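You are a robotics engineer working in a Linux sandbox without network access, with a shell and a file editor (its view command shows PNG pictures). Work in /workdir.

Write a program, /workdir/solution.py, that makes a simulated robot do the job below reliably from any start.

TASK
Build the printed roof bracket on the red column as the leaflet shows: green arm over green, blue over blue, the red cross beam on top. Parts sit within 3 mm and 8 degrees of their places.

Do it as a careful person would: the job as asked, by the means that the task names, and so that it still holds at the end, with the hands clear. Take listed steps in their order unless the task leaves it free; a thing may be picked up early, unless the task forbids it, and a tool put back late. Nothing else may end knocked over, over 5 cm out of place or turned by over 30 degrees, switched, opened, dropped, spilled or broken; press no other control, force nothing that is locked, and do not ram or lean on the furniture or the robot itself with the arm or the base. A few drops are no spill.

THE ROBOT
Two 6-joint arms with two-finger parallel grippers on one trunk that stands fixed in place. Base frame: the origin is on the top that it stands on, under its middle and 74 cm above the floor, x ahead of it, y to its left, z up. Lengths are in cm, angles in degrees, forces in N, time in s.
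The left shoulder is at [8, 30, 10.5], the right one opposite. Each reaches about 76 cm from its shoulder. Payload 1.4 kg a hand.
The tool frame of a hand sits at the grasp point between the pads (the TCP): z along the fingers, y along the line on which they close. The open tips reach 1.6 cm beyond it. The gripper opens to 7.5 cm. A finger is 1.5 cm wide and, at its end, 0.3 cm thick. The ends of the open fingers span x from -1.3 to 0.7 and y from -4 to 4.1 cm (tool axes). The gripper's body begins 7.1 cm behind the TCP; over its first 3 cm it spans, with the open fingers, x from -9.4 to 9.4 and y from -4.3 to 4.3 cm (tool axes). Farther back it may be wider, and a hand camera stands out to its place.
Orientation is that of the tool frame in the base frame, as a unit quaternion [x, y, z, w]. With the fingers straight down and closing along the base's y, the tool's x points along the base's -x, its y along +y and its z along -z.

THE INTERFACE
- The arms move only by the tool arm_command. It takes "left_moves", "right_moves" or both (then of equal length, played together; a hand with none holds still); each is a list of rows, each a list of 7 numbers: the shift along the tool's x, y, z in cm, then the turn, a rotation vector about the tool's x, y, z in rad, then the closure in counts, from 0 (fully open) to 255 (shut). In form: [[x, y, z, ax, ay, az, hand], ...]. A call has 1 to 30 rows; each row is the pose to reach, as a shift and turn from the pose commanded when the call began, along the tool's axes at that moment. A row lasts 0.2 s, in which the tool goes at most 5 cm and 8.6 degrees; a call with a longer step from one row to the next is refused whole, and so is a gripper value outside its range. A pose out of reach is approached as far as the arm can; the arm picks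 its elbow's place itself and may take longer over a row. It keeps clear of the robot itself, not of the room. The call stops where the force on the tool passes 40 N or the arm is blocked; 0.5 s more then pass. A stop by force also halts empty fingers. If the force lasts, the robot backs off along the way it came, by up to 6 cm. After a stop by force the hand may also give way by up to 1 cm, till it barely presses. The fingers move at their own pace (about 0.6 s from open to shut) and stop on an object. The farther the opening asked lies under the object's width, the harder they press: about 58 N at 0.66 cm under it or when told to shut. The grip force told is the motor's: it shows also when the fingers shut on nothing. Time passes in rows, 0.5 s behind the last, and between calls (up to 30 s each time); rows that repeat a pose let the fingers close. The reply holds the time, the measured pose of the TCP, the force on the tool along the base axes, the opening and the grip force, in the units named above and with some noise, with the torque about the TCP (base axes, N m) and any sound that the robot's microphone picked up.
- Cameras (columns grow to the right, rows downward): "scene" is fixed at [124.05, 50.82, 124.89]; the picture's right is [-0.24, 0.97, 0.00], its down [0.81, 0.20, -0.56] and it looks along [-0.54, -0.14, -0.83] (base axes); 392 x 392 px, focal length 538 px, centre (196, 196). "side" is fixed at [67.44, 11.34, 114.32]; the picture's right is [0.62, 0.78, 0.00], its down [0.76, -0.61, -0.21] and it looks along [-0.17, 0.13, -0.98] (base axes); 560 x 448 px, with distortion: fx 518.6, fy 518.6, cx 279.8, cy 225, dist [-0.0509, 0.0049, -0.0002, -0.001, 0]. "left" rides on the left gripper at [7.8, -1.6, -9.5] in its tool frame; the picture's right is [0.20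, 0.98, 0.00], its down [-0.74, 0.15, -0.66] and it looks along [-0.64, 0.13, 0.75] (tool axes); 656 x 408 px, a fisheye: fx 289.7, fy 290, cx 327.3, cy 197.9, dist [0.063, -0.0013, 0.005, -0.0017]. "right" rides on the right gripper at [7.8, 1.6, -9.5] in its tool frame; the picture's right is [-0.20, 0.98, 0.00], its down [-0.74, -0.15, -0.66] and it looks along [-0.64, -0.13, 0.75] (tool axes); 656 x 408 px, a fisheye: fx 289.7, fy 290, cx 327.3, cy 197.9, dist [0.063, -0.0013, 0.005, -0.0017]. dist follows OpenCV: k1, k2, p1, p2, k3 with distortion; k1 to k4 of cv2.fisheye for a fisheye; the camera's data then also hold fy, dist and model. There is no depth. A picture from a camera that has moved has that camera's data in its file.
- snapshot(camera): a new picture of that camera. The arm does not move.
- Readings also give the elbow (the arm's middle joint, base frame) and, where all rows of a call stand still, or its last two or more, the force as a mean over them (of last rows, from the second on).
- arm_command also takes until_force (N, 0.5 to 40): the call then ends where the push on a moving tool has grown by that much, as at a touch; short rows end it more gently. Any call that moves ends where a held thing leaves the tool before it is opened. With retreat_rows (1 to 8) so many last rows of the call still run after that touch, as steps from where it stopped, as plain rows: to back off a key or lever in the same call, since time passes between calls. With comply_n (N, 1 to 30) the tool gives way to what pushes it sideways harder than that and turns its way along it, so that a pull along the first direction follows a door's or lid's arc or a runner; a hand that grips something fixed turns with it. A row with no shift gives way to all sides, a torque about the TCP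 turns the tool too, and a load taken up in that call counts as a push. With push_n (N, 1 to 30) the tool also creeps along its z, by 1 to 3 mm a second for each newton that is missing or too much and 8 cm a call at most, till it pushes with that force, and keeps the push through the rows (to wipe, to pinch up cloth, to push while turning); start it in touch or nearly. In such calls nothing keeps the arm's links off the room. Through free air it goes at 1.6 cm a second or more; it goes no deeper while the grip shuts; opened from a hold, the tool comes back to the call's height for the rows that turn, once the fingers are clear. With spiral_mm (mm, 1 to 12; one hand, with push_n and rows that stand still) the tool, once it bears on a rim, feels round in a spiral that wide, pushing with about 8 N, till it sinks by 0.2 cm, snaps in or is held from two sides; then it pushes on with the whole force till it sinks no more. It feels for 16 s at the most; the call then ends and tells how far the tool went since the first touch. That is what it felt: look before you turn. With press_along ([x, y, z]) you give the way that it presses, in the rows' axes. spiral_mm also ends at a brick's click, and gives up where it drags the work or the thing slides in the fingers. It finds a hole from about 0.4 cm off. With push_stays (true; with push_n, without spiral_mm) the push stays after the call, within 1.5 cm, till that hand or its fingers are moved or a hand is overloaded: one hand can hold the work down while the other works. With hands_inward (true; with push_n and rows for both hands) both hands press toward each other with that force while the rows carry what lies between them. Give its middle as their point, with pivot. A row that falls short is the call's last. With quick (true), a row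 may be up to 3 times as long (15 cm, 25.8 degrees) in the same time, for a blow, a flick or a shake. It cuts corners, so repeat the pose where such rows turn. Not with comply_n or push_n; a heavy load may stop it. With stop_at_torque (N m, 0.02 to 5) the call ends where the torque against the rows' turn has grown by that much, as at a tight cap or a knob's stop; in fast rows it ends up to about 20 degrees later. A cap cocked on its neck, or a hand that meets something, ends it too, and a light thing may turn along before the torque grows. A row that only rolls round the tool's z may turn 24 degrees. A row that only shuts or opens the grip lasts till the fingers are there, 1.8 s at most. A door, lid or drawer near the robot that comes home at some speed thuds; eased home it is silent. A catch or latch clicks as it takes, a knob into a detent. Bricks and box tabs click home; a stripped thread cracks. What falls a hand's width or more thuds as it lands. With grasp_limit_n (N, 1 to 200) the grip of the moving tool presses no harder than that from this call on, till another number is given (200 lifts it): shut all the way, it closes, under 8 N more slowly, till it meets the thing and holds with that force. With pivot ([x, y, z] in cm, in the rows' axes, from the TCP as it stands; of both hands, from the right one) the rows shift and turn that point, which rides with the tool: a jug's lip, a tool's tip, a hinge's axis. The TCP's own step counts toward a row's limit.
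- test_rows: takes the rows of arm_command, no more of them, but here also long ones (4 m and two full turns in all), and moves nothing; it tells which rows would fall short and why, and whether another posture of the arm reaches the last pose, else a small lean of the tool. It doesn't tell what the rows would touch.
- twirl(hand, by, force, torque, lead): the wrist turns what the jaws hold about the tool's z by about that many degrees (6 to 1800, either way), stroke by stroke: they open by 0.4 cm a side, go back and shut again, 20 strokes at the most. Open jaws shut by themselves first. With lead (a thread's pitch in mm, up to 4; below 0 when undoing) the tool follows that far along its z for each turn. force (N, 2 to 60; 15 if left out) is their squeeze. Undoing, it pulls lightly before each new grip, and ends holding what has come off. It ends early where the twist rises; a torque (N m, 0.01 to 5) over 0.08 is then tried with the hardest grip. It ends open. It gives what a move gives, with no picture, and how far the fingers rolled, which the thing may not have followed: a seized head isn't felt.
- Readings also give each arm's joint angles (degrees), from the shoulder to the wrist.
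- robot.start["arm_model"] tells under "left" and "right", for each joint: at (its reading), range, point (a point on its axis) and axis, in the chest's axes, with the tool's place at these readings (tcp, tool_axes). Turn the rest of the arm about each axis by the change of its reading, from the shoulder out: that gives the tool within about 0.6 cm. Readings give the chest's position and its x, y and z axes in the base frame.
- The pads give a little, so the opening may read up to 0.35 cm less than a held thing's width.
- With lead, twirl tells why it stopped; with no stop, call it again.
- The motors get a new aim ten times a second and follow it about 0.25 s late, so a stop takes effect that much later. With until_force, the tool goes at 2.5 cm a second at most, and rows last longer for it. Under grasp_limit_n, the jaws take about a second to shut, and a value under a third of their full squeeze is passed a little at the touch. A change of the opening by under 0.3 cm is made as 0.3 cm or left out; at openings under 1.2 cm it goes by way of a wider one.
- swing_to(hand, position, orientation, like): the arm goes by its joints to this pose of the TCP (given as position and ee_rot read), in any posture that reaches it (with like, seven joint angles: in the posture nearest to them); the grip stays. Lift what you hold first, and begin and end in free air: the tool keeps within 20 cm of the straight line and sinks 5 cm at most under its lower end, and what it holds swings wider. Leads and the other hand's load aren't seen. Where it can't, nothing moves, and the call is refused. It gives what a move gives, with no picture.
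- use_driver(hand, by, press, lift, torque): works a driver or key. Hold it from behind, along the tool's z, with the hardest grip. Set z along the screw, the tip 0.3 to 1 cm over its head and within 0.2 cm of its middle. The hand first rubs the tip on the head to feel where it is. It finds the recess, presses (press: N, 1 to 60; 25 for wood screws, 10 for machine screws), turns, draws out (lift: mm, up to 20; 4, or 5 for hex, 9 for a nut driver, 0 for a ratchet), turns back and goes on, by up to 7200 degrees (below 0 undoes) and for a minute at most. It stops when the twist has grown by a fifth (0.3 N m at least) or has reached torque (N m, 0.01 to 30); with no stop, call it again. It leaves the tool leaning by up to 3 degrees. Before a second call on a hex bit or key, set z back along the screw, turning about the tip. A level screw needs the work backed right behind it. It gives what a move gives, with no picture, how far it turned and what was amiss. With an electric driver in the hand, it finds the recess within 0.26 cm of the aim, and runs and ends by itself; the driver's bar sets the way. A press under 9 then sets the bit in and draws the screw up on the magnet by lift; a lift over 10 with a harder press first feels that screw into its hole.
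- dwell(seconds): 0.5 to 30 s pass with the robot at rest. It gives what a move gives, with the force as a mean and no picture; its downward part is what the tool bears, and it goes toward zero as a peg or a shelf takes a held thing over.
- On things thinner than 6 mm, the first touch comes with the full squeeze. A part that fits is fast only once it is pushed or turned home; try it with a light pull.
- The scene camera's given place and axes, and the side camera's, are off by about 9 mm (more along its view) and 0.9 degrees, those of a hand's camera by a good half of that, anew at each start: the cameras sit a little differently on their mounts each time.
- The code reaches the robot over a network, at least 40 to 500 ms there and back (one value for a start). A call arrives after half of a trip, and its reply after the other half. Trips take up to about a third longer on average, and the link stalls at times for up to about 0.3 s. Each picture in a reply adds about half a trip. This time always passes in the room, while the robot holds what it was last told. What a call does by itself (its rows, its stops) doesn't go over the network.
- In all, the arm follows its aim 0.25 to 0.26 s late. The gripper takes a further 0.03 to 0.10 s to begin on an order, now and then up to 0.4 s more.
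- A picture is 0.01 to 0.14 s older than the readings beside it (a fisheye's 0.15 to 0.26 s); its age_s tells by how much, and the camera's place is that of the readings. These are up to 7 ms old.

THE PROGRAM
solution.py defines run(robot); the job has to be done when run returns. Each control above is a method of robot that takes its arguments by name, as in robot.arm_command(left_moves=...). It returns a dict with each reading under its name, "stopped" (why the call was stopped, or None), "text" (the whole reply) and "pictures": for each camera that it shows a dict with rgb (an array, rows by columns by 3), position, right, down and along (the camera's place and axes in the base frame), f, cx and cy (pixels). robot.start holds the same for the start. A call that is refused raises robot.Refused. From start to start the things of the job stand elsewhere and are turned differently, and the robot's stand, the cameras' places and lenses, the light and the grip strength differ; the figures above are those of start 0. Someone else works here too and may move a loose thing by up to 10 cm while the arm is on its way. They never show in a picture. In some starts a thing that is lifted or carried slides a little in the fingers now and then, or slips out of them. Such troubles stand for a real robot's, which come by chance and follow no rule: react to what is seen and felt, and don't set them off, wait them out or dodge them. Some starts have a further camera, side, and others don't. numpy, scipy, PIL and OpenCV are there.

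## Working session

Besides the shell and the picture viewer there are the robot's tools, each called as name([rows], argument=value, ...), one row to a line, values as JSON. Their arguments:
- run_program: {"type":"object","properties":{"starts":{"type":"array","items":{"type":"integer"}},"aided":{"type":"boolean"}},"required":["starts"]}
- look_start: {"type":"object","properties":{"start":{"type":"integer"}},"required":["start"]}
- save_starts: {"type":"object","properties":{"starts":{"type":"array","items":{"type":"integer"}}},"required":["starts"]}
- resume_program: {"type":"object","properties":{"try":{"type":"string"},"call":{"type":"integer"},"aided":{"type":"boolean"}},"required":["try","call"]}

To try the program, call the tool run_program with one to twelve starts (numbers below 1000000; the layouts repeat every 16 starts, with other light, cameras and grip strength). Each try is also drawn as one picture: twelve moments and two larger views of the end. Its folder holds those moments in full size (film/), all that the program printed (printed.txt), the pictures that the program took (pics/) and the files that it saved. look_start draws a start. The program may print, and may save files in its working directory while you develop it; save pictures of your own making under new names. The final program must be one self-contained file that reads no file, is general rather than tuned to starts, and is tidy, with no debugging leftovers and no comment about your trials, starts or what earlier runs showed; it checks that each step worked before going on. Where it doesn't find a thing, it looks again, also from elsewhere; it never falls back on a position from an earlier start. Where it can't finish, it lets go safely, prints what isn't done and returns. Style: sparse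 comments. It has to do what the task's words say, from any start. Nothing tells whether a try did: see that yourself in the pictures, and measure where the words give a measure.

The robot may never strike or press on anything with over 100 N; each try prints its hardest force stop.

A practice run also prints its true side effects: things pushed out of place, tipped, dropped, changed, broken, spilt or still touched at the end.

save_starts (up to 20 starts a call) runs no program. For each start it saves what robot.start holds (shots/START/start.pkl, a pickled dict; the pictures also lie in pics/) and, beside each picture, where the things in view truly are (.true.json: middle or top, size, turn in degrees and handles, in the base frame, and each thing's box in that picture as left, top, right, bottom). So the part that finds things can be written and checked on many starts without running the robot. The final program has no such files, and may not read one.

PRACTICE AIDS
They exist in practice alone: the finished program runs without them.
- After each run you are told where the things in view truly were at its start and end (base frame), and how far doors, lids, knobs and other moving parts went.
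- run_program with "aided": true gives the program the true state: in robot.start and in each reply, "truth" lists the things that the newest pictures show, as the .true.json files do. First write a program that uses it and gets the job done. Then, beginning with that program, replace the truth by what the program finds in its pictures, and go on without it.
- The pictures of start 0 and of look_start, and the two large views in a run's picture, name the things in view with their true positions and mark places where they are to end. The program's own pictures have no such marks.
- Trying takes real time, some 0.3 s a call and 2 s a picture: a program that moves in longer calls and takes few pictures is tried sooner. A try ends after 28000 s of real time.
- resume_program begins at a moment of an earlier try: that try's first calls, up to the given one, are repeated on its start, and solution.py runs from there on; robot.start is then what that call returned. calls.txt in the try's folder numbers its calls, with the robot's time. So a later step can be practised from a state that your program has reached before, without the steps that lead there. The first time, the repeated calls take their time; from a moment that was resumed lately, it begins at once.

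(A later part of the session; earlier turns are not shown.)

```bash
cd /workdir && cat s/f_hand.py
```

```text
# ---------------------------------------------------------------- looking, picking and putting

NEVER = -np.inf
SURVEY = [(0, 0), (-30, 0), (-55, -90), (-20, -90), (20, -90), (55, -90), (30, 0), (55, 90), (20, 90), (-20, 90), (-55, 90)]


def working_hand(robot):
    """The hand on whose side the parts lie."""
    picture = robot.start['pictures']['scene']
    for _ in range(3):
        top = TopView(View(picture, white_balance(picture)), camera_pose(picture), [], (35, 0), 80)
        found = top.find(lambda p: min(norm(p[:2] - foot[:2]) for foot in FOOT.values()) < 82 and p[0] > -8)
        if found:
            return 'left' if np.median([T[1, 3] for _, T in found]) > 0 else 'right'
        picture = robot.snapshot(camera='scene')['pictures']['scene']


def tower(swivel, roll):
    return TOWER + np.array([swivel, 0, 0, 0, 0, roll]) * DEG


class Handler:
    def __init__(self, robot, hand):
        start, idle = robot.start, 'right' if hand == 'left' else 'left'
        self.arm = Arm(robot, hand)
        self.scene = Scene(hand, inv(read_pose(start, hand)) @ camera_pose(start['pictures'][hand]))
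        self.room = Room(self.scene, idle, read_joints(start, idle))
        self.gain, self.view, self.seen, self.lookout = None, None, {}, None
        self.doubtful, self.checked = False, False

    def look(self, **options):
        picture = self.arm.snapshot()
        if self.gain is None:
            self.gain = white_balance(picture)
        self.view = View(picture, self.gain)
        self.seen = self.scene.observe(self.view, self.arm.q, self.arm.gap, **options)
        absent = [p for p, (fitting, count) in self.seen.items() if fitting < .3 and count >= 15]
        self.doubtful |= not self.checked and any(p.place is not None for p in absent)

    def shows(self, part, least=.45):
        fitting, count = self.seen.get(part, (0, 0))
        return fitting > least and count >= 15

    def tool(self):
        return self.scene.tool(self.arm.q)

    def width(self):
        """How wide the held part is between the fingers."""
        return span(self.scene.held.kind, inv(self.scene.held.T))

    def slipped(self):
        return self.arm.gap < self.width() - .55

    def go(self, q):
        arm, held = self.arm, self.scene.held
        if not arm.in_step:
            arm.get_in_step()
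        arm.travel(self.room.route(arm.q, q, arm.gap, held and Load(held.kind, held.T)))

    def glide(self, T, pace=.8, gain=0.):
        """Takes the tool straight to the pose."""
        start = self.scene.tool(self.arm.wanted)
        twist = log(inv(start) @ T)
        q, slack = self.scene.joints_for(np.array([start @ exp(twist * s) for s in np.linspace(0, 1, 9)]))
        if slack[1:].min() < -1.5 * DEG:
            raise Setback('out of reach')
        self.arm.glide(q, pace, gain)

    def borne(self):
        """Whether something has kept the hand from coming down."""
        return self.tool()[2, 3] - self.scene.tool(self.arm.wanted)[2, 3] > .8

    def descend(self, T, pace=.4):
        if not self.borne():
            self.glide(T, pace, gain=1)

    def rise(self, height):
        """Goes straight up, as far as the arm reaches."""
        arm = self.arm
        q, slack = self.scene.joints_for(shift(z=np.linspace(0, height, 13)[1:]) @ self.scene.tool(arm.wanted))
        count = np.cumprod(slack > min(slack[0], 0) - .5 * DEG).sum()
        if count:
            arm.glide(np.vstack([arm.wanted, q[:count]]), .8)

    def home_in(self, T, frame, span, tolerance, tries=6):
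        """Corrects the tool until what lies within `span` of the frame is where it should be."""
        for attempt in range(tries + 1):
            error = log(self.tool() @ inv(T))[3:], (self.tool() @ inv(T) @ frame - frame)[:3, 3]
            aside = norm(error[1][:2]) + span * abs(error[0][2])
            there = aside < tolerance and abs(error[1][2]) + span * norm(error[0][:2]) < 4 * tolerance
            if there or attempt == tries or self.borne():
                return aside
            self.arm.nudge(self.scene.joints_for(T)[0])

    def headroom(self, T, opening, part, load=None):
        """How high the tool can rise straight from this pose."""
        lifts = np.arange(LIFT, 6.6, .5)
        q, slack = self.scene.joints_for(shift(z=lifts) @ T)
        free = self.room.gaps(q, opening, self.room.solids([part]), load).min(1)
        clear = np.cumprod((slack > 1.5 * DEG) & (free > min(free[0], 1.5) - .05))
        return lifts[max(0, clear.sum() - 1)]

    def sights(self, kind, tools, grasps, points):
        """The share of the points that the camera sees past the fingers and the part, in each grasp."""
        mount = self.scene.mount
        P = apply(inv(tools @ mount), points)
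        hand = hand_bodies(inv(mount), WIDTH[kind])
        free = [trace(hand + [Body(SHAPES[kind][0], inv(grasp @ mount), None)], rays)[1] < 0
                for grasp, rays in zip(grasps, unit(P))]
        return (free & (self.view.sample(self.view.valid, P) > 0)).mean(1)

    def survey(self):
        arm, scene, views = self.arm, self.scene, []
        first = arm.q, arm.gap

        def swing(q):
            arm.travel([(np.linspace(arm.q, q, 40), np.full(40, FAR))])

        swing(tower(arm.q[0] / DEG, 0))
        arm.get_in_step()
        for i, posture in enumerate(SURVEY):
            arm.closure = 190 if i == 1 else 0
            swing(tower(*posture))
            self.look(fingers=i < 3)
            views.append((self.view, arm.q))
        scene.observe(View(arm.robot.start['pictures'][arm.hand], self.gain), *first)
        scene.table = Map(scene, views)
        leaflet, score = scene.table.find_leaflet()
        if score > 35:
            scene.leaflet = leaflet @ shift(y=-.4)
        self.lookout = Lookout(arm.snapshot('scene'), scene.parts)

    def viewpoints(self, target, distances):
        """Postures, well clear of everything, from which the hand's camera looks at the target; farther off if need be."""
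        random, scene, held, found = self.room.random, self.scene, self.scene.held, np.zeros((0, 6))
        for farther in (0, 0, 5, 10, 15, 20, 25):
            angles = random.uniform((-180, -10, -20), (180, 55, 20), (400, 3)) * DEG
            tools = turn(Z, angles[:, 0]) @ turn(Y, -angles[:, 1]) @ turn(X, angles[:, 2]) @ DOWN
            # A load hides the middle of the picture.
            aims = unit(random.normal(size=(400, 3)) * (.5, .4, 0) * bool(held) + (0, 0, 1))
            cameras = tools @ scene.mount
            sight = (cameras[:, :3, :3] * aims[:, None]).sum(2)
            eyes = target - sight * (random.uniform(*distances, (400, 1)) + farther)
            tools = shift(*(eyes - cameras[:, :3, 3]).T) @ tools
            q, slack = scene.joints_for(tools)
            usable = (slack > 3 * DEG) & (sight[:, 2] < -.35) & (tools[:, 0, 3] > min(0, target[0] - 10))
            if held and usable.any():
                grasps = [inv(held.T)] * usable.sum()
                usable[usable] = self.sights(held.kind, tools[usable], grasps, target + box((-2, 2), (-2, 2), (-1, 1))) == 1
            q = q[usable]
            free = self.room.gaps(q, 7.5, self.room.solids(), held and Load(held.kind, held.T)).min(1)
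            found = np.vstack([found, q[free > FAR - .3]])
            if len(found) >= 15:
                break
        return found

    def inspect(self, target, count, distances=(22, 30), done=lambda: False):
        """Looks at a point from sides that differ as much as they can."""
        postures, used = self.viewpoints(target, distances), [self.arm.q]
        for _ in range(count if len(postures) else 0):
            eyes = self.scene.camera(postures)
            novelty = distance(eyes[:, None], self.scene.camera(np.array(used))).min(1)
            used.append(postures[(np.minimum(novelty, 22) - .08 * self.room.apart(postures, self.arm.q)).argmax()])
            self.go(used[-1])
            if self.arm.gap < 5 and not self.scene.held:
                self.arm.open(7.5)
            self.look()
            if done():
                return

    def silhouette(self, kind):
        scene, arm = self.scene, self.arm
        return Silhouette(self.view, scene.camera(arm.q), scene.bodies(arm.q, arm.gap), SHAPES[kind][-1].colour)

    def examine(self, kind, point):
        """Looks at a patch of the part's colour from several sides, to make out how it lies."""
        scene, looks, silhouettes = self.scene, [], []

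        def note():
            looks.append((self.view, self.arm.q, self.arm.gap))
            silhouettes.append(self.silhouette(kind))

        self.inspect(point, 4, (18, 29), note)
        return kind not in scene.missing() or scene.adopt(kind, likely_poses(kind, silhouettes, point, self.room.random), looks)

    def expect(self, part, T):
        """Checks that a part that may have tumbled lies as it should."""
        scene = self.scene
        scene.dropped.add(part.kind)
        scene.reset(part, *lying(T))
        part.lead = 0
        self.look()
        if part in scene.parts and not self.shows(part, .7):
            scene.forget(part)

    def approach(self, T):
        """Takes the tool to the pose, and makes sure that nothing has been moved meanwhile."""
        scene = self.scene
        self.go(scene.joints_for(T)[0])
        gone = self.lookout.gone(self.arm.snapshot('scene'), [p for p in scene.parts if not scene.fixed(p)])
        if gone:
            raise Lost(gone[0])

    def hover_over(self, part, T, opening):
        """Goes to above the tool pose and makes sure that the part still lies there."""
        planned, lift = part.T, self.headroom(T, opening, part)
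        if self.arm.gap > opening + .5:
            self.arm.open(opening)
        self.approach(shift(z=lift) @ T)
        self.arm.open(opening)
        self.look(fingers=True)
        self.confirm(part, planned)
        return lift

    def confirm(self, part, planned):
        if not self.shows(part, .35):
            raise Lost(part)
        moved = log(inv(planned) @ part.T)
        if norm(moved[:3]) > 1.5 or norm(moved[3:]) > 12 * DEG:
            raise Setback(f'the {part.kind} lies otherwise than thought')

    def pick(self, part, grasp, least=SPARE):
        arm, scene, room, kind = self.arm, self.scene, self.room, part.kind
        width = span(kind, grasp)

        def tool(lift):
            return shift(z=lift) @ part.T @ shift(z=np.minimum(lift, .3) * (width < 1)) @ grasp

        q = scene.joints_for(tool(np.array([0, 1.2, 2.4])))[0]
        spare = next((s for s in (1.8, 1.5, 1.2) if s > least and width + s <= 7.5
                      and room.gaps(q, width + s, room.solids([part]))[:, :-1].min() > s / 2.5), least)
        lift = self.hover_over(part, tool(0), width + spare)
        if rate(room, kind, part.T, grasp[None], room.solids([part]), .12, least)[0][0] == NEVER:
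            raise Setback(f'no room for the fingers at the {kind}')
        self.glide(tool(3))
        self.home_in(tool(3), tool(3), 2, .1, 3)
        self.glide(tool(1.5), .5)
        self.descend(tool(.4), .5)
        planned = part.T
        self.look(search=False)
        self.confirm(part, planned)
        self.descend(tool(0), .5)
        self.home_in(tool(0), tool(0), 2, .06, 3)
        if distance(self.tool(), tool(0)) > .45:
            raise Setback(f'the fingers did not get round the {kind}')
        q = arm.q
        arm.shut()
        if abs(arm.gap - width + .1) > .35:
            arm.open(width + spare)
            raise Lost(part)
        scene.take(part, q)
        self.rise(lift)

    def drag(self, part, contact, pull):
        """Draws the part nearer under the shut fingers. They come down on the move, or they would tip it back."""
        grasp = inv(part.T) @ contact
        self.hover_over(part, contact, .3)
        self.arm.shut()
        contact = part.T @ grasp
        self.glide(shift(z=1.6) @ contact)
        self.descend(shift(z=.8) @ contact)
        planned = part.T
        self.look(search=False)
        self.confirm(part, planned)
        contact = part.T @ grasp
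        self.home_in(shift(z=.35) @ contact, contact, 0, .07, 5)
        self.glide(shift(*unit(pull[:2]), -PRESS) @ contact, .4)
        self.glide(shift(*pull[:2], -PRESS) @ contact, .5)
        self.rise(PRESS + 5)
        self.expect(part, shift(*(pull - .5 * unit(pull))) @ part.T)

    def sweep(self, part, grasp, start, end, move):
        """Lowers the held stick behind the part, and pushes the part along with its side."""
        scene, stick, planned = self.scene, self.scene.held, part.T
        self.approach(shift(z=LIFT) @ start @ grasp)
        if not self.watch_load():
            raise Awkward(stick)
        if part not in scene.parts or distance(part.T, planned) > .8:
            raise Setback(f'the {part.kind} lies otherwise than thought')
        self.glide(self.holding(start, 1.2))
        self.descend(self.holding(start))
        self.glide(self.holding(end), .5)
        self.rise(LIFT)
        flush = (heading(start) - heading(part.T) + np.pi / 4) % (np.pi / 2) - np.pi / 4 + heading(inv(start) @ end)
        scene.reset(part, *lying(shift(*part.centre() + move) @ turn(Z, flush) @ shift(*-part.centre()) @ part.T))
        part.lead = 0
        self.inspect(part.centre(), 1)

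    def watch_load(self):
        """Looks, and takes note if the part has slid in the fingers."""
        part = self.scene.held
        if self.slipped():
            raise Setback('the fingers are empty')
        before = part.T
        self.scene.loosen(part, (.04, .01, .04), (.2, .5, .2))
        self.look(search=False)
        if misfit(part.kind, part.T, before)[1] > 45 * DEG:
            raise Setback(f'the {part.kind} is held otherwise than thought')
        return self.shows(part)

    def tipped(self):
        """How far the end of any built arm has risen, as it does when something bears on its other end."""
        scene = self.scene
        arms = [p for p in scene.parts if p.place is not None and 'arm' in p.kind]
        if not arms:
            return 0.
        free = {p: (p.T, spread(p.T, (.15, .15, .3), (4, 4, 1))) for p in scene.parts if p.place}
        fit = scene.fit(View(self.arm.snapshot(), self.gain), self.arm.q, self.arm.gap, free, {'finger'})
        rises = [1. if share(fit, p) < .35 else (apply(fit.poses[p], ends) - apply(p.T, ends))[:, 2].max()
                 for p in arms for ends in [box(np.array([-1, 1]) * p.shapes[0].high[0], [0], [1.2])]
                 if fit.expected.get(p, 0) >= 30 and self.seen[p][0] > .7]
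        return max(rises, default=0.)

    def wiggle(self, frame):
        """Eases off, and comes down again in small circles."""
        wanted, angles = self.scene.tool(self.arm.wanted), np.arange(1, 31) * np.pi / 4
        size = np.interp(angles, (0, 6, 16, angles[-1]), (.1, .22, .2, 0))
        eased = (self.tool() - wanted)[2, 3] * np.interp(angles, (0, 5, 17), (1, .8, 0))
        moves = (shift(z=eased) @ frame @ shift(size * np.cos(angles), size * np.sin(angles))
                 @ turn(Z, 5 * DEG * size * np.sin(angles / 1.5)))
        self.arm.shake(self.scene.joints_for(moves @ inv(frame) @ wanted)[0])

    def holding(self, T, lift=0.):
        """The tool's pose when the held part, turned as it is, hangs `lift` above T."""
        part = self.scene.held
        return shift(z=lift) @ nearest_twin(part.kind, T, self.tool() @ part.T) @ inv(part.T)

    def align(self, T, lift, tolerance, tries):
        reach = max(4, .7 * self.scene.held.shapes[0].high[0])
        self.home_in(self.holding(T, lift), shift(z=lift) @ T, reach, tolerance, tries)

    def lower(self, goal, lift, watch=False):
        """Lowers the held part to `lift` above the goal, wiggling it in where it catches."""
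        def caught():
            return self.tool()[2, 3] - T[2, 3] > .25 or (watch and self.tipped() > .45)

        T = self.holding(goal, lift)
        self.glide(T, .3)
        if .1 < self.tool()[2, 3] - T[2, 3] < .4:
            self.glide(shift(z=T[2, 3] - self.tool()[2, 3]) @ T, .3)
        if caught():
            self.wiggle(T @ self.scene.held.T)
            if caught():
                raise Jammed(f'the {self.scene.held.kind} does not go in')

    def bring(self, goal, depth=0.):
        """Brings the held part close over goal(), into which it is to sink by `depth`; tells the headroom there."""
        scene, part = self.scene, self.scene.held
        kind, planned, width = part.kind, goal(), self.width()

        def tool(lift):
            return shift(z=lift) @ goal() @ twin @ inv(part.T)

        def check():
            if (not self.watch_load() or self.borne()) and depth:
                raise Awkward(part)
            if distance(goal(), planned) > 1.2 or (depth and self.doubtful):
                raise Setback('the bracket stands otherwise than thought')
            bracket = [p for p in scene.parts if p.kind == 'base' or p.place is not None]
            if depth and not any(map(self.shows, bracket)):
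                raise Lost(bracket[0]) if len(bracket) == 1 and self.seen[bracket[0]][1] > 30 else Awkward(part)
            q, slack = scene.joints_for(tool(np.array([0, depth + .4])))
            if slack.min() < 0 or self.room.gaps(q, width + SPARE, self.room.solids()).min() < 0:
                raise Awkward(part)

        self.watch_load()
        score, (twin,) = rate(self.room, kind, planned, inv(part.T)[None], self.room.solids(), ease=.15)
        if score[0] == NEVER:
            raise Awkward(part)
        lift = self.headroom(tool(0), width + SPARE, part, Load(kind, part.T))
        self.approach(tool(lift))
        check()
        self.glide(tool(min(lift, depth + 1.3)))
        self.descend(tool(depth + .8))
        self.descend(tool(depth + .4))
        if depth:
            check()
        return lift

    def release(self, height):
        """Lets go of the part, which comes to rest at this height."""
        scene, part = self.scene, self.scene.held
        self.arm.open(self.width() + 1.2)
        T, scene.held = self.tool() @ part.T, None
        scene.reset(part, shift(z=height - T[2, 3]) @ T, spread(T, (.2, .2, .2), (2, 2, 2)))

    def lay(self, T):
        """Puts the held part on the table."""
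        lift = self.bring(lambda: T)
        self.descend(self.holding(T))
        self.release(T[2, 3])
        self.rise(lift)

    def back_off(self):
        """Rises straight out of any narrow place."""
        arm, held = self.arm, self.scene.held
        if self.room.gaps(arm.q[None], arm.gap, self.room.solids(), held and Load(held.kind, held.T)).min() < 1:
            arm.wanted = arm.aim
            self.rise(4)
```

```bash
cd /workdir && sed -n 1,420p s/g_job.py
```

```text
# ---------------------------------------------------------------- the job

LAST_PLACE = {p.kind: i for i, p in enumerate(PLACES)}
PROBES = .11 * np.array([[0, 0, 0], [-1, 0, 0], [0, 1, 0], [0, -1, 0], [1, 0, 0]])
# Sweeps with a stick: the radius of the stroke and the stick's slope, and how far its end passes the middle of the part.
STROKES, OVERHANG = ((1e4, 0), (28, 0), (1e4, 10)), 2.2


def rests_on(i, j):
    return any(s == j or rests_on(s, j) for s in PLACES[i].supports)


def standing(base, i, padding=0.):
    """The solids that may stand on the base by the time this place is filled."""
    height = PLACES[i].pose[2, 3]
    return [s for j, p in enumerate(PLACES) if j < i or (j > i and p.kind == 'block' and p.pose[2, 3] == height)
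            for s in solids_of(p.kind, base @ p.pose, padding)]


class Builder(Handler):
    def __init__(self, robot, hand):
        super().__init__(robot, hand)
        self.handled, self.setbacks, self.jams, self.removals = Counter(), Counter(), Counter(), Counter()
        self.lane, self.site, self.regrip, self.left_as_is = None, None, False, set()

    def base(self):
        if not self.scene.of_kind('base'):
            raise Setback('the base has gone from its place')
        return max(self.scene.of_kind('base'), key=lambda p: p.support)

    def built(self):
        return {p.place: p for p in self.scene.parts if p.place is not None}

    def nominal(self, i):
        return self.base().T @ PLACES[i].pose

    def goal(self, i, which=slice(None)):
        """The place as its supports, or some of them, truly sit."""
        nominal, built, before, after = self.nominal(i), self.built(), [], []
        for s in filter(built.get, PLACES[i].supports[which] + PLACES[i].guides):
            kind, planned = PLACES[s].kind, inv(nominal) @ self.nominal(s)
            anchors = apply(planned, np.array([[0, 0, 1.5]])) if kind == 'block' else box((-2, 2), (-2, 2), [0])
            before.append(anchors)
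            after.append(apply(nearest_twin(kind, inv(nominal) @ built[s].T, planned) @ inv(planned), anchors))
        if not before:
            return nominal
        a, b = np.vstack(before), np.vstack(after)
        arms = a - a.mean(0)
        return nominal @ shift(*(b - a).mean(0)) @ turn(Z, np.cross(arms, b - a)[:, 2].sum() / (arms[:, :2] ** 2).sum())

    def next_place(self):
        """The farthest open place of the leaflet's next step."""
        todo = [i for i in range(len(PLACES)) if i not in self.built()]
        step = [i for i in todo if PLACES[i].kind == PLACES[todo[0]].kind and i < todo[0] + 4
                and PLACES[i].pose[2, 3] == PLACES[todo[0]].pose[2, 3]]
        return max(step, key=lambda i: norm(self.nominal(i)[:2, 3] - FOOT[self.arm.hand][:2]), default=None)

    def picks(self, part, solids=None, skew=0.):
        """The rating and the pose of each grasp of the part where it lies; after setbacks with some chance in it."""
        solids = self.room.solids([part]) if solids is None else solids
        grasps = skewed(part.kind, GRASPS[part.kind][0], skew) if skew else grasps_at(part.kind, part.T)[0]
        score, twin = rate(self.room, part.kind, part.T, grasps, solids, spare=spare_for(skew))
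        return score + self.room.random.normal(size=len(score)) * .05 * min(8, self.setbacks[len(self.built())]), twin @ grasps

    def outlook(self, part):
        """What will be in the way when the part's turn comes at the latest."""
        i = LAST_PLACE[part.kind]
        gone = [p for p in self.scene.parts if p.kind != 'base' and (LAST_PLACE[p.kind] <= i or p.place is not None)]
        return self.room.solids(gone) + standing(self.base().T, i, 1.5)

    def suits(self, i, goal, solids):
        """How well each grasp suits this place, with the camera's view of the bracket."""
        kind = PLACES[i].kind
        poses, merits = GRASPS[kind]
        score, twin = rate(self.room, kind, goal, poses, solids)
        usable = np.flatnonzero(score > NEVER)
        if len(usable):
            bracket = solids_of('base', self.base().T) * 2 + standing(self.base().T, i)
            points = np.vstack([apply(s.T, s.shape.points[::len(s.shape.points) // 20]) for s in bracket])
            seen = self.sights(kind, shift(z=2) @ goal @ twin[usable] @ poses[usable], poses[usable], points)
            score[usable] -= 12 * np.maximum(0, .35 - seen)
        if 'blue' in kind:
            # With its notch below, it shows only by its ends whether it has slid lengthwise.
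            ends = apply(inv(poses @ self.scene.mount), box((-1, 1), [0], [2.4]) * (SHAPES[kind][0].high[0] - 1, 1, 1))
            score -= .8 * (self.view.sample(self.view.valid, ends) == 0).any(1)
        return score + merits

    def wanted(self, part):
        """How well each grasp will suit the part's place."""
        i, fixtures = LAST_PLACE[part.kind], self.room.solids([p for p in self.scene.parts if p.kind != 'base'])
        return np.max([self.suits(j, self.nominal(j), fixtures + standing(self.base().T, j))
                       for j in range(i - 3 * (part.kind == 'block'), i + 1)], 0)

    def righting(self, kind, grasps):
        """How well each grasp allows to let go of the part nearly upright."""
        spots = shift(*FOOT[self.arm.hand][:2]) @ shift(38) @ turn(Z, np.arange(0, 180, 30) * DEG)
        return np.max([rate(self.room, kind, spot @ rest, grasps, [])[0] for spot in spots for rest in tilts(kind, (14, 26))], 0)

    def free_space(self, *without):
        """A map of the distance to all that stands on the table."""
        table = self.scene.table
        free = np.ones(table.room.shape, np.uint8)
        for solid in self.room.solids(without):
            for piece in solid.shape.pieces:
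                cv2.fillConvexPoly(free, cv2.convexHull(table.cells(apply(solid.T, piece))), 0)
        return cv2.distanceTransform(free, cv2.DIST_L2, 5) * table.CELL

    def spots(self, part):
        """Free poses on the table, some spacious ones first."""
        table, random, scene = self.scene.table, self.room.random, self.scene
        azimuth, radius, yaw = random.uniform((-1.7, 20, 0), (1.7, 62, 2 * np.pi), (6000, 3)).T
        x, y = FOOT[scene.hand][:2, None] + radius * np.array([np.cos(azimuth), np.sin(azimuth)])
        T = shift(x, y) @ turn(Z, yaw)
        space = table.lookup(np.minimum(self.free_space(part), table.room - 1.5), apply(T, part.shapes[0].points[::12])).min(1)
        usable = (space > 1.2) & (x > 10)
        if scene.leaflet is not None:
            usable &= (inv(scene.leaflet) @ T)[:, 1, 3] < 0
        here = self.tool() if part is scene.held else part.T
        worth = (.25 * np.minimum(space, 5) - .012 * distance(T, here))[usable]
        order = np.argsort(-worth - random.uniform(0, .5, len(worth)))
        for i in np.r_[order[:60], random.permutation(order[60:])[:200]]:
            if self.lane is None or self.room.gaps(*self.lane, solids_of(part.kind, T[usable][i]))[:, 0].min() > 2.5:
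                yield T[usable][i], worth[i]

    def restage(self, part, rest=np.eye(4), skews=(0,), least=0):
        """Lets go of the part, tilted like `rest`, where it offers at least so many good grasps; False if there is no way to."""
        kind, room, rights = part.kind, self.room, rest[2, 2] > .8
        if part is self.scene.held:
            holds, grasps, held, ease, skew = np.zeros(1), None, inv(part.T)[None], .15, 0
        else:
            held, merits = grasps_at(kind, part.T)
            (holds, grasps), skew = max(((self.picks(part, skew=s), s) for s in skews), key=lambda o: (o[0][0] + merits).max())
            holds, ease = holds + merits, 0
        holds = np.where(((rest @ twins(kind)[:, None] @ held)[..., 2, 2] < -.4).any(0), holds, NEVER)
        if holds.max() == NEVER:
            return False
        poses, merits = grasps_at(kind, rest)
        wanted = self.wanted(part) if rights else self.righting(kind, poses) + merits
        first, second = (np.argsort(-v)[:min(150, np.sum(v > NEVER))] for v in (holds, wanted))
        now, later, options = room.solids([part]), self.outlook(part), []
        for spot, worth in self.spots(part):
            down = rate(room, kind, spot @ rest, held[first], now, ease)[0] + holds[first]
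            if down.max() > NEVER:
                up = rate(room, kind, spot if rights else spot @ rest, poses[second], later + now)[0]
                worth += down.max() + (up + wanted[second]).max(initial=-12) - 3 * (np.sum(up > -1) < 4)
                if np.sum(up > -1.1) >= least:
                    options.append((worth, spot @ rest, first[down.argmax()]))
                if sum(option[0] > 0 for option in options) >= 8:
                    break
        if not options:
            return False
        _, T, best = max(options, key=lambda option: option[0])
        self.handled[part] += 1
        sure = part.upright() if part is not self.scene.held else self.width() > 1
        if part is not self.scene.held:
            self.pick(part, grasps[best], spare_for(skew))
        self.lay(T)
        settled = shift(*part.centre()[:2]) @ turn(Z, heading(part.T))
        if sure and rest[2, 2] > .99:
            self.scene.reset(part, *lying(settled))
            self.look()
        else:
            self.expect(part, settled if rights else part.T)
        return True

    def set_down(self, part):
        """Moves the part, and brings it as near to upright as its grasps allow."""
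        if part.kind == 'base':
            return self.move_base()
        angles = (0, 14, 26, 90, 102, 114) + (180,) * (part is self.scene.held)
        return any(self.restage(part, rest) for rest in tilts(part.kind, angles))

    def buildable(self, T, least):
        """Whether, with the base at this pose, each place can be filled in so many of the grasps that the table allows."""
        room, hand = self.room, np.vstack([self.room.hand_balls, FINGER_BALLS])
        solids = room.solids(self.scene.parts) + solids_of('base', T)
        for i, place in sorted(enumerate(PLACES), key=lambda item: (item[1].kind != 'block', -item[0])):
            grasps = GRASPS[place.kind][0]
            grasps = grasps[(apply(grasps, hand[:, :3])[..., 2] - hand[:, 3]).min(1) > .3]
            if np.sum(rate(room, place.kind, T @ place.pose, grasps, solids + standing(T, i))[0] > NEVER) < least:
                return False
        return True

    def badly_sited(self):
        """Whether the bare base stands where the arm could not finish the bracket."""
        T = self.base().T
        if self.built() or (self.site is not None and distance(T, self.site) < 1):
            return False
        self.site = T if self.buildable(T, 2) else None
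        return self.site is None

    def move_base(self):
        """Lifts the base by its column to the nearest free pose at which all of the bracket is within reach."""
        scene, room, table, base = self.scene, self.room, self.scene.table, self.base()
        if base is scene.held:
            here, holds, grasps = self.tool() @ base.T, np.zeros(1), inv(base.T)[None]
        else:
            here, (holds, grasps) = base.T, self.picks(base)
        x, y, yaw = box(np.arange(-12, 12.1, 1.5), np.arange(-12, 12.1, 1.5), np.arange(-45, 45, 9) * DEG).T
        poses = (shift(x + here[0, 3], y + here[1, 3]) @ turn(Z, heading(here) + yaw))[np.argsort(norm([x, y, 9 * yaw], axis=0))]
        plate = box(np.linspace(-7, 7, 11), np.linspace(-7, 7, 11), [0])
        free = table.lookup(np.minimum(self.free_space(base), table.room), apply(poses, plate)).min(1) > .9
        for least, T in itertools.product((3, 2, 0) if base is scene.held else (3, 2), poses[free][:400]):
            score = holds + rate(room, 'base', T, grasps, room.solids([base]), .15 * (base is scene.held))[0]
            if score.max() > NEVER and self.buildable(T, least):
                break
        else:
            return False
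        if base is not scene.held:
            self.pick(base, grasps[score.argmax()])
        self.lay(T)
        scene.reset(base, *lying(levelled(base.T)))
        self.site = T
        self.inspect(base.centre(), 3)
        return True

    def leeway(self, part, moves, space):
        """How many of these moves the part can make without meeting anything or nearing the table's edge."""
        table, moves = self.scene.table, np.vstack([np.zeros(3), moves])
        spaces = table.lookup(space, apply(part.T, part.shapes[0].points[::4]) + moves[:, None]).min(1)
        edges = table.lookup(table.room, part.centre() + moves)
        return np.cumprod((spaces >= min(1.2, spaces[0])) & (edges >= min(4, edges[0])))[1:].sum()

    def remoteness(self, part):
        return norm((part.centre() - FOOT[self.arm.hand])[:2])

    def grips(self, part, move=np.zeros(3)):
        """How many good grasps the part offers, loose things aside, once it has moved by `move`."""
        return np.sum(self.picks(Part(part.kind, shift(*move) @ part.T), self.room.solids(self.scene.loose()))[0] > -1.6)

    def sweeps(self, part, stick, grasps, move=np.zeros(3)):
        """Ways to push the part on from `move` with a stick's side: the part's path, the stick's, the grasp and the comfort."""
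        scene, room, kind = self.scene, self.room, stick.kind
        solids, space, options = room.solids([part, stick]), self.free_space(part, stick), []
        part = Part(part.kind, shift(*move) @ part.T)
        own = solids_of(part.kind, part.T)
        for angle, side, (radius, slope) in itertools.product(np.arange(0, 360, 7.5) * DEG, (1, -1), STROKES):
            frame, pivot = shift(*part.centre()[:2], .5) @ turn(Z, angle), shift(y=side * radius)
            arc = frame @ pivot @ turn(Z, side * np.arange(-1, 13) / radius) @ inv(pivot)
            path = (arc[2:] - frame)[:, :3, 3]
            leeway = self.leeway(part, path, space)
            if leeway < 2:
                continue
            behind = WIDTH[kind] / 2 - apply(inv(frame) @ part.T, part.shapes[0].corners)[:, 0].min()
            poses = (arc[:leeway + 2] @ shift(-behind) @ QUARTER[-side] @ shift(OVERHANG) @ turn(Y, slope * DEG)
                     @ shift(-stick.shapes[0].high[0]))
            descent = shift(z=np.array([LIFT, LIFT / 2])) @ poses[0]
            q, slack = scene.joints_for(np.concatenate([descent, poses])[:, None] @ grasps)
            reach = np.cumprod(slack > 2 * DEG, 0).sum(0) + np.minimum(slack.min(0), .2)
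            for k in np.argsort(-reach)[:min(4, np.sum(reach > 5.5))]:
                gaps = room.gaps(q[:, k], WIDTH[kind], own + solids, Load(kind, inv(grasps[k])))
                gaps[3:, :len(own)] = FAR
                most = np.cumprod((gaps[:, :-1].min(1) > .7) & (gaps[:, -1] > .3) & (slack[:, k] > 2 * DEG)).sum() - 4
                if most > 1:
                    options.append((path[:most], poses, k, min(slack[:4, k].min() / (10 * DEG), 1) - .05 * slope))
        return options

    def course(self, part, stick, grasps):
        """Where a series of sweeps leaves the part, until it can be taken; empty if there is no such series."""
        out, still = (part.centre() - FOOT[self.arm.hand]) * (1, 1, 0), np.zeros(3)
        havens = [turn(Z, angle * DEG)[:3, :3] @ unit(out) * r - out for angle in range(-42, 43, 6) for r in (40, 46, 52, 57)]
        havens = np.array([move for move in havens if self.grips(part, move) > 2] or [-out])
        paths, visited = [[still]], []
        while paths and len(visited) < 30:
            path = paths.pop(np.argmin([3 * len(path) + norm(havens - path[-1], axis=1).min() for path in paths]))
            here = path[-1]
            if self.grips(part, here) > 2:
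                return list(part.centre() + path)[1:]
            if all(norm(here - move) > 2.5 for move in visited):
                visited.append(here)
                strokes = {tuple(move) for moves, *_ in self.sweeps(part, stick, grasps, here) for move in moves[:0:-4]}
                paths += [path + [here + stroke] for stroke in strokes]
        return []

    def toward(self, part, stick, grasps, target):
        """The sweeps that bring the part much nearer to the target: merit, grasp, the stick's first and last pose, move."""
        options, wanted = [], target - part.centre()
        for path, poses, k, comfort in self.sweeps(part, stick, grasps):
            misses = norm(path - wanted, axis=1)
            if misses.min() < .6 * norm(wanted):
                options.append((.5 * comfort - misses.min(), k, poses[0], poses[misses.argmin() + 2], path[misses.argmin()]))
        return options

    def rake(self, part):
        """Takes a long part by its end, and sweeps this one to where it can be taken."""
        scene = self.scene
        sticks = [p for p in scene.loose() if p is not part and p.shapes[0].high[0] > 10 and p.upright()]
        for stick in sorted(sticks, key=lambda p: p.kind != 'cross beam') if self.grips(part) < 2 else ():
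            (holds, grasps), (poses, merits) = self.picks(stick), GRASPS[stick.kind]
            ends = np.flatnonzero((holds > NEVER) & (poses[:, 0, 3] < -7) & (poses[:, 0, 2] > 0))
            turned, ends = (twins(stick.kind)[:, None] @ poses[ends]).reshape(-1, 4, 4), np.tile(ends, FOLDS[stick.kind])
            course = self.course(part, stick, turned) if len(ends) else []
            if course:
                break
        else:
            return False
        options = self.toward(part, stick, turned, course[0])
        _, best = max((worth + (holds + merits)[ends[k]], ends[k]) for worth, k, *_ in options)
        self.handled[part] += 1
        self.pick(stick, grasps[best])
        for target in course:
            grasps = twins(stick.kind) @ inv(stick.T)
            options = self.toward(part, stick, grasps, target)
            if not options or scene.missing():
                break
            _, k, *stroke = max(options, key=lambda option: option[0])
            self.sweep(part, grasps[k], *stroke)
            part = min(scene.of_kind(part.kind), key=lambda p: distance(p.T, part.T), default=part)
        self.lane = next(iter(self.lanes(part)), None)
        return True

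    def pulls(self, part, solids, space):
        """Ways to draw the part nearer under the fingers: their merit, the tool's pose, the pull and the postures."""
        scene, room = self.scene, self.room

        def clearance(q):
            return (room.gaps(q, 0, solids) - np.r_[np.ones(len(solids)), .4, .4]).min(1)

        tools, touches, merits = drags(room, part)
        gaps = clearance(scene.joints_for(tools)[0]) if len(tools) else np.zeros(0)
        inward, options = unit((FOOT[scene.hand] - part.centre()) * (1, 1, 0)), []
        for angle in np.array([0, -10, 10, -20, 20]) * DEG:
            way = turn(Z, angle)[:3, :3] @ inward
            behind, aside = -touches @ way, norm(np.cross(touches, way), axis=1)
            worth = merits + np.minimum(behind, 1.3) - aside + .4 * np.minimum(gaps, 1.5) - .5 * abs(angle)
            best = [k for k in np.argsort(-worth) if gaps[k] > 0 and behind[k] > .7 and aside[k] < .7][:80]
            if not best:
                continue
            moves = np.outer(range(1, 6), way)
            q, slack = scene.joints_for(shift(*moves.T)[:, None] @ tools[best])
            clear = (clearance(q.reshape(-1, 6)).reshape(slack.shape) > 0) & (slack > 0)
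            steps = np.minimum(np.cumprod(clear, 0).sum(0), self.leeway(part, moves, space))
            options += [(worth[k] + .3 * n * np.cos(angle), tools[k], n * way, q[:n, column])
                        for column, (k, n) in enumerate(zip(best, steps)) if n >= 2]
        return sorted(options, key=lambda option: -option[0])

    def draw_nearer(self, part):
        options = self.pulls(part, self.room.solids([part]), self.free_space(part))
        if options:
            self.handled[part] += 1
            self.drag(part, *options[0][1:3])
        return bool(options)

    def lanes(self, part):
        """Postures and opening of the ways in which the hand could get at the part, were no loose thing around."""
        scene, fixtures = self.scene, self.room.solids(self.scene.loose())
        score, grasps = self.picks(part, fixtures)
        if score.max() == NEVER:
            return [(option[3], 3.) for option in self.pulls(part, fixtures, np.full(scene.table.room.shape, FAR))[:60:2]]
        return [(scene.joints_for(shift(z=np.array([0, 1.5, 3])) @ part.T @ grasp)[0], span(part.kind, grasp) + SPARE)
                for grasp in grasps[np.argsort(-score)[:min(30, np.sum(score > NEVER))]]]

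    def make_way(self, part):
        """Moves a loose part that keeps the hand from this one."""
        others = [p for p in self.scene.loose() if p is not part]
        solids = [s for p in others for s in solids_of(p.kind, p.T)]
        blocked = [(self.room.gaps(*lane, solids)[:, :-2].min(0), lane) for lane in self.lanes(part)]
        for gaps, self.lane in sorted(blocked, key=lambda b: (b[0] < 1) @ [p.shapes[0].radius + 9 for p in others])[:5]:
            if any(self.handled[others[k]] < 4 and (self.set_down(others[k]) or self.draw_nearer(others[k]))
                   for k in np.argsort(gaps)[:3] if gaps[k] < 1):
                return True
        self.lane = None
        return False

    def improve(self, parts):
        """Applies the gentlest remedy that makes one of the parts easier to take."""
        remedies = (lambda p: self.restage(p, least=self.prospects(p)[1] + 1) if p.upright() else self.set_down(p),
                    self.rake,
                    lambda p: p.kind == 'block' and self.remoteness(p) > 60 and self.draw_nearer(p),
                    lambda p: p.upright() and any(self.restage(p, skews=(-s * DEG, s * DEG)) for s in (9, 17, 25)),
                    self.make_way,
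                    self.draw_nearer)
        return any(self.handled[part] < 9 and remedy(part) for remedy in remedies for part in parts)

    def prospects(self, part):
        """How many grasps, and how many good ones, the part will offer when its turn comes."""
        score = self.picks(part, self.outlook(part))[0]
        return np.sum(score > NEVER), np.sum(score > -1.1)

    def awkward(self, part):
        possible, good = self.prospects(part)
        return not part.upright() or not possible or (self.handled[part] < 3 and good < 3)

    def provide(self):
        """Moves, while there is room for the hand, a part that would be out of reach when its turn comes."""
        return self.improve(sorted(filter(self.awkward, self.scene.loose()), key=self.remoteness))

    def fetch(self, i):
        """Picks up a part for this place, or makes one easier to get."""
        kind = PLACES[i].kind
        wanted, options = self.suits(i, self.goal(i), self.room.solids()), []
        for part in self.scene.loose():
            if part.kind == kind:
                score, grasps = self.picks(part)
                score = score + (wanted if part.T[2, 2] > .8 else NEVER)
                options.append((score.max(), part, grasps[score.argmax()]))
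        options.sort(key=lambda option: -option[0])
        score, part, grasp = options[0]
        if score < wanted.max() - 1.8 and not self.handled[part] and self.restage(part):
            return
        if score > NEVER:
            self.pick(part, grasp)
        elif not self.improve([option[1] for option in options]):
            raise Setback(f'no way to bring a {kind} to its place')

    def unsettle(self):
        """The bracket is about to be touched, and may shift a little."""
        self.checked = False
        for part in self.built().values():
            self.scene.loosen(part, (.06, .06, .01), (.1, .1, .6))
        self.scene.loosen(self.base(), (.02, .02, 0), (0, 0, .1))

    def insert(self, i):
        """Lowers the held part into its place. A blue arm enters the green one's notch, and then draws it into line."""
        place, entry = PLACES[i], slice(-1 if 'blue' in PLACES[i].kind else 0, None)
        aside = shift(*apply(turn(Z, self.arm.q[0]), PROBES)[self.jams[i] % len(PROBES)])
        lift = self.bring(lambda: aside @ self.goal(i, entry), place.depth)
        goal = aside @ self.goal(i, entry)
        self.unsettle()
        self.align(goal, place.depth + .3, .04, 8)
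```

```bash
cd /workdir && sed -n 420,624p s/g_job.py
```

```text
        self.align(goal, place.depth + .3, .04, 8)
        if 'blue' in place.kind:
            self.lower(goal, place.depth - .7)
            self.scene.loosen(self.built()[place.supports[-1]], (.15, .15, 0), (0, 0, .5))
            goal = aside @ self.goal(i, slice(-1))
            self.align(goal, place.depth - .8, .06, 3)
        self.lower(goal, min(place.depth, .9) - .38, watch=True)
        self.lower(goal, .08)
        if place.kind != 'block':
            # The stack has some play, and goes along as the part is drawn to the leaflet's measure.
            self.align(shift(z=goal[2, 3] - self.nominal(i)[2, 3]) @ self.nominal(i), .25, .09, 3)
        self.release(goal[2, 3])
        return lift

    def fill(self, i):
        part = self.scene.held
        lift = self.insert(i)
        part.place, part.T = i, nearest_twin(part.kind, part.T, self.nominal(i))
        self.rise(lift)
        self.look(search=False)
        self.doubtful |= not self.shows(part) or bool(self.faults())
        if not self.doubtful:
            self.seat(part)

    def seat(self, part):
        place = PLACES[part.place]
        anchors = [(self.built()[s], PLACES[s].pose) for s in place.supports] or [(self.base(), np.eye(4))]
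        play = (.4 if 'green' in part.kind else .1, .1, .02)
        for anchor, T in anchors:
            self.scene.tie(part, anchor, inv(T) @ place.pose, play, (.4, .4, 2))

    def sits_badly(self, part):
        if not all(map(self.built().get, PLACES[part.place].supports)):
            return True
        goal, (x, y, _) = self.goal(part.place), part.shapes[0].high
        marks = np.array([[x, 0, 1], [-x, 0, 1], [0, y, 1], [0, -y, 1]])
        error = apply(inv(goal) @ nearest_twin(part.kind, part.T, goal), marks) - marks
        return abs(error[:, 2].mean()) > .27 or np.abs(error[:, 2]).max() > .45 or norm(error[:, :2], axis=1).max() > .55

    def faults(self):
        return [part for part in self.built().values() if part not in self.left_as_is and self.sits_badly(part)]

    def audit(self):
        """Measures the bracket anew from several sides."""
        scene, sightings = self.scene, {part: [] for part in self.built().values()}
        for part in sightings:
            scene.loosen(part, (.15, .15, .15), (1.5, 1.5, 1.5))

        def note():
            for part in sightings:
                if self.seen[part][1] >= 15:
                    sightings[part].append(self.shows(part))

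        self.inspect(self.base().T[:3, 3] + (0, 0, max((p.T[2, 3] for p in sightings), default=4)), 3, (17, 25), note)
        self.doubtful, self.checked = False, True
        for i, part in sorted(self.built().items(), reverse=True):
            needed = part.kind != 'block' and any(rests_on(j, i) for j in self.built())
            if len(sightings[part]) > 1 and not any(sightings[part]) and not needed:
                scene.dropped.add(part.kind)
                scene.forget(part)
        for _, part in sorted(self.built().items()):
            if not self.sits_badly(part):
                self.seat(part)

    def take_off(self):
        """Picks up the topmost part that sits badly, or rests on one that does."""
        built, faults = self.built(), self.faults()
        i = max(i for i in built if any(i == p.place or rests_on(i, p.place) for p in faults))
        score, grasps = self.picks(built[i])
        if score.max() == NEVER or self.removals[i] >= 3:
            return self.left_as_is.update(faults)
        self.unsettle()
        self.pick(built[i], grasps[(score + grasps_at(built[i].kind, built[i].T)[1]).argmax()])
        self.removals[i] += 1

    def search(self):
        """Looks over the table, from where it was last seen, for a part that is missing."""
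        scene, table, foot = self.scene, self.scene.table, FOOT[self.arm.hand] * (1, 1, 0)
        kind = scene.missing()[0]
        count, hint, tried = len(scene.of_kind(kind)), scene.last_seen.get(kind, foot) * (1, 1, 0), []
        points = grid(hint, 8, 0., 13.).reshape(-1, 3)
        points = points[(table.lookup(table.room, points) > 0) & (norm(points - foot, axis=1) < 78) & (points[:, 0] > -5)]
        for point in [hint, hint, *points[np.argsort(norm(points - hint, axis=1))]]:
            self.inspect(point, 1, (24, 40))
            blobs = [] if kind == 'base' else sorted(self.silhouette(kind).blobs, key=lambda blob: -blob.area)
            for blob in blobs:
                if (len(scene.of_kind(kind)) <= count and table.lookup(table.room, blob.point) > 0
                        and blob.area > SHAPES[kind][0].radius and all(norm(blob.point - p) > 4 for p in tried)):
                    tried.append(blob.point)
                    self.examine(kind, blob.point)
            if len(scene.of_kind(kind)) > count:
                return
        raise Setback(f'cannot find the {kind}')

    def recover(self, setback):
        scene, held = self.scene, self.scene.held
        self.lane, self.regrip = None, isinstance(setback, Awkward)
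        if held and self.slipped():
            print(f'the {held.kind} slipped out of the fingers')
            held.T = self.tool() @ held.T
            scene.forget(held)
            scene.dropped.add(held.kind)
            self.doubtful = bool(self.built())
        elif isinstance(setback, Lost) and setback.part in scene.parts:
            if scene.fixed(setback.part):
                self.doubtful = True
            else:
                scene.forget(setback.part)
                scene.dropped |= {setback.part.kind} - {'base'}
        elif isinstance(setback, Jammed):
            self.jams[self.next_place()] += 1
            self.regrip = self.jams[self.next_place()] % 2 == 0
        else:
            self.room.failures.append(self.arm.q)
        self.back_off()
        if isinstance(setback, Lost) and scene.missing():
            self.search()

    def advance(self):
        """Does the next thing that is needed; False when the bracket stands."""
        scene = self.scene
        scene.dropped.intersection_update(scene.missing())
        if not scene.held:
            self.lane = None
        if scene.missing() and not (scene.held and 'base' not in scene.missing()):
            self.search()
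        elif self.doubtful or (not self.checked and (self.faults() or self.next_place() is None)):
            self.audit()
        elif scene.held:
            i, kind = self.next_place(), scene.held.kind
            ready = PLACES[i].kind == kind and self.width() == WIDTH[kind] and not self.regrip
            if ready and not self.faults() and not self.badly_sited():
                self.fill(i)
            elif not self.set_down(scene.held):
                raise Setback(f'no place to set the {kind} down')
            self.regrip = False
        elif self.badly_sited():
            if not self.move_base():
                self.site = self.base().T
        elif self.faults():
            self.take_off()
        elif self.next_place() is None:
            return False
        elif not self.provide():
            self.fetch(self.next_place())
        return True

    def build(self):
        self.survey()
        if 'base' not in self.scene.missing():
            self.inspect(self.base().centre(), 3)
        setback = None
        for _ in range(250):
            try:
                if setback:
                    self.recover(setback)
                setback = None
                if not self.advance():
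                    return
            except Setback as error:
                print(error)
                setback = error
                self.setbacks[len(self.built())] += 1
                if self.setbacks[len(self.built())] > 24:
                    break
        raise Stuck('too many setbacks')

    def withdraw(self):
        """Sets down what the hand still holds and takes it clear of everything."""
        for _ in range(5):
            try:
                self.back_off()
                held = self.scene.held
                if held and self.slipped():
                    self.scene.forget(held)
                elif held and not self.set_down(held):
                    continue
                return self.go(tower(self.arm.q[0] / DEG, 0))
            except Setback as error:
                print(error)
        print('the hand could not be taken clear')

    def report(self):
        undone = [place.kind for i, place in enumerate(PLACES) if i not in self.built()]
        askew = [part.kind for part in self.left_as_is if part in self.built().values()]
        if undone:
            print('not built in:', ', '.join(undone))
        if askew:
            print('not seated well:', ', '.join(askew))
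        if not undone + askew:
            print('the bracket stands')


def run(robot):
    hand = working_hand(robot)
    if hand is None:
        print('nothing is built: no parts are to be seen')
        return
    builder = Builder(robot, hand)
    try:
        builder.build()
    except (Stuck, Setback, robot.Refused, ValueError, LookupError) as error:
        print('giving up:', error)
    builder.withdraw()
    builder.report()
```

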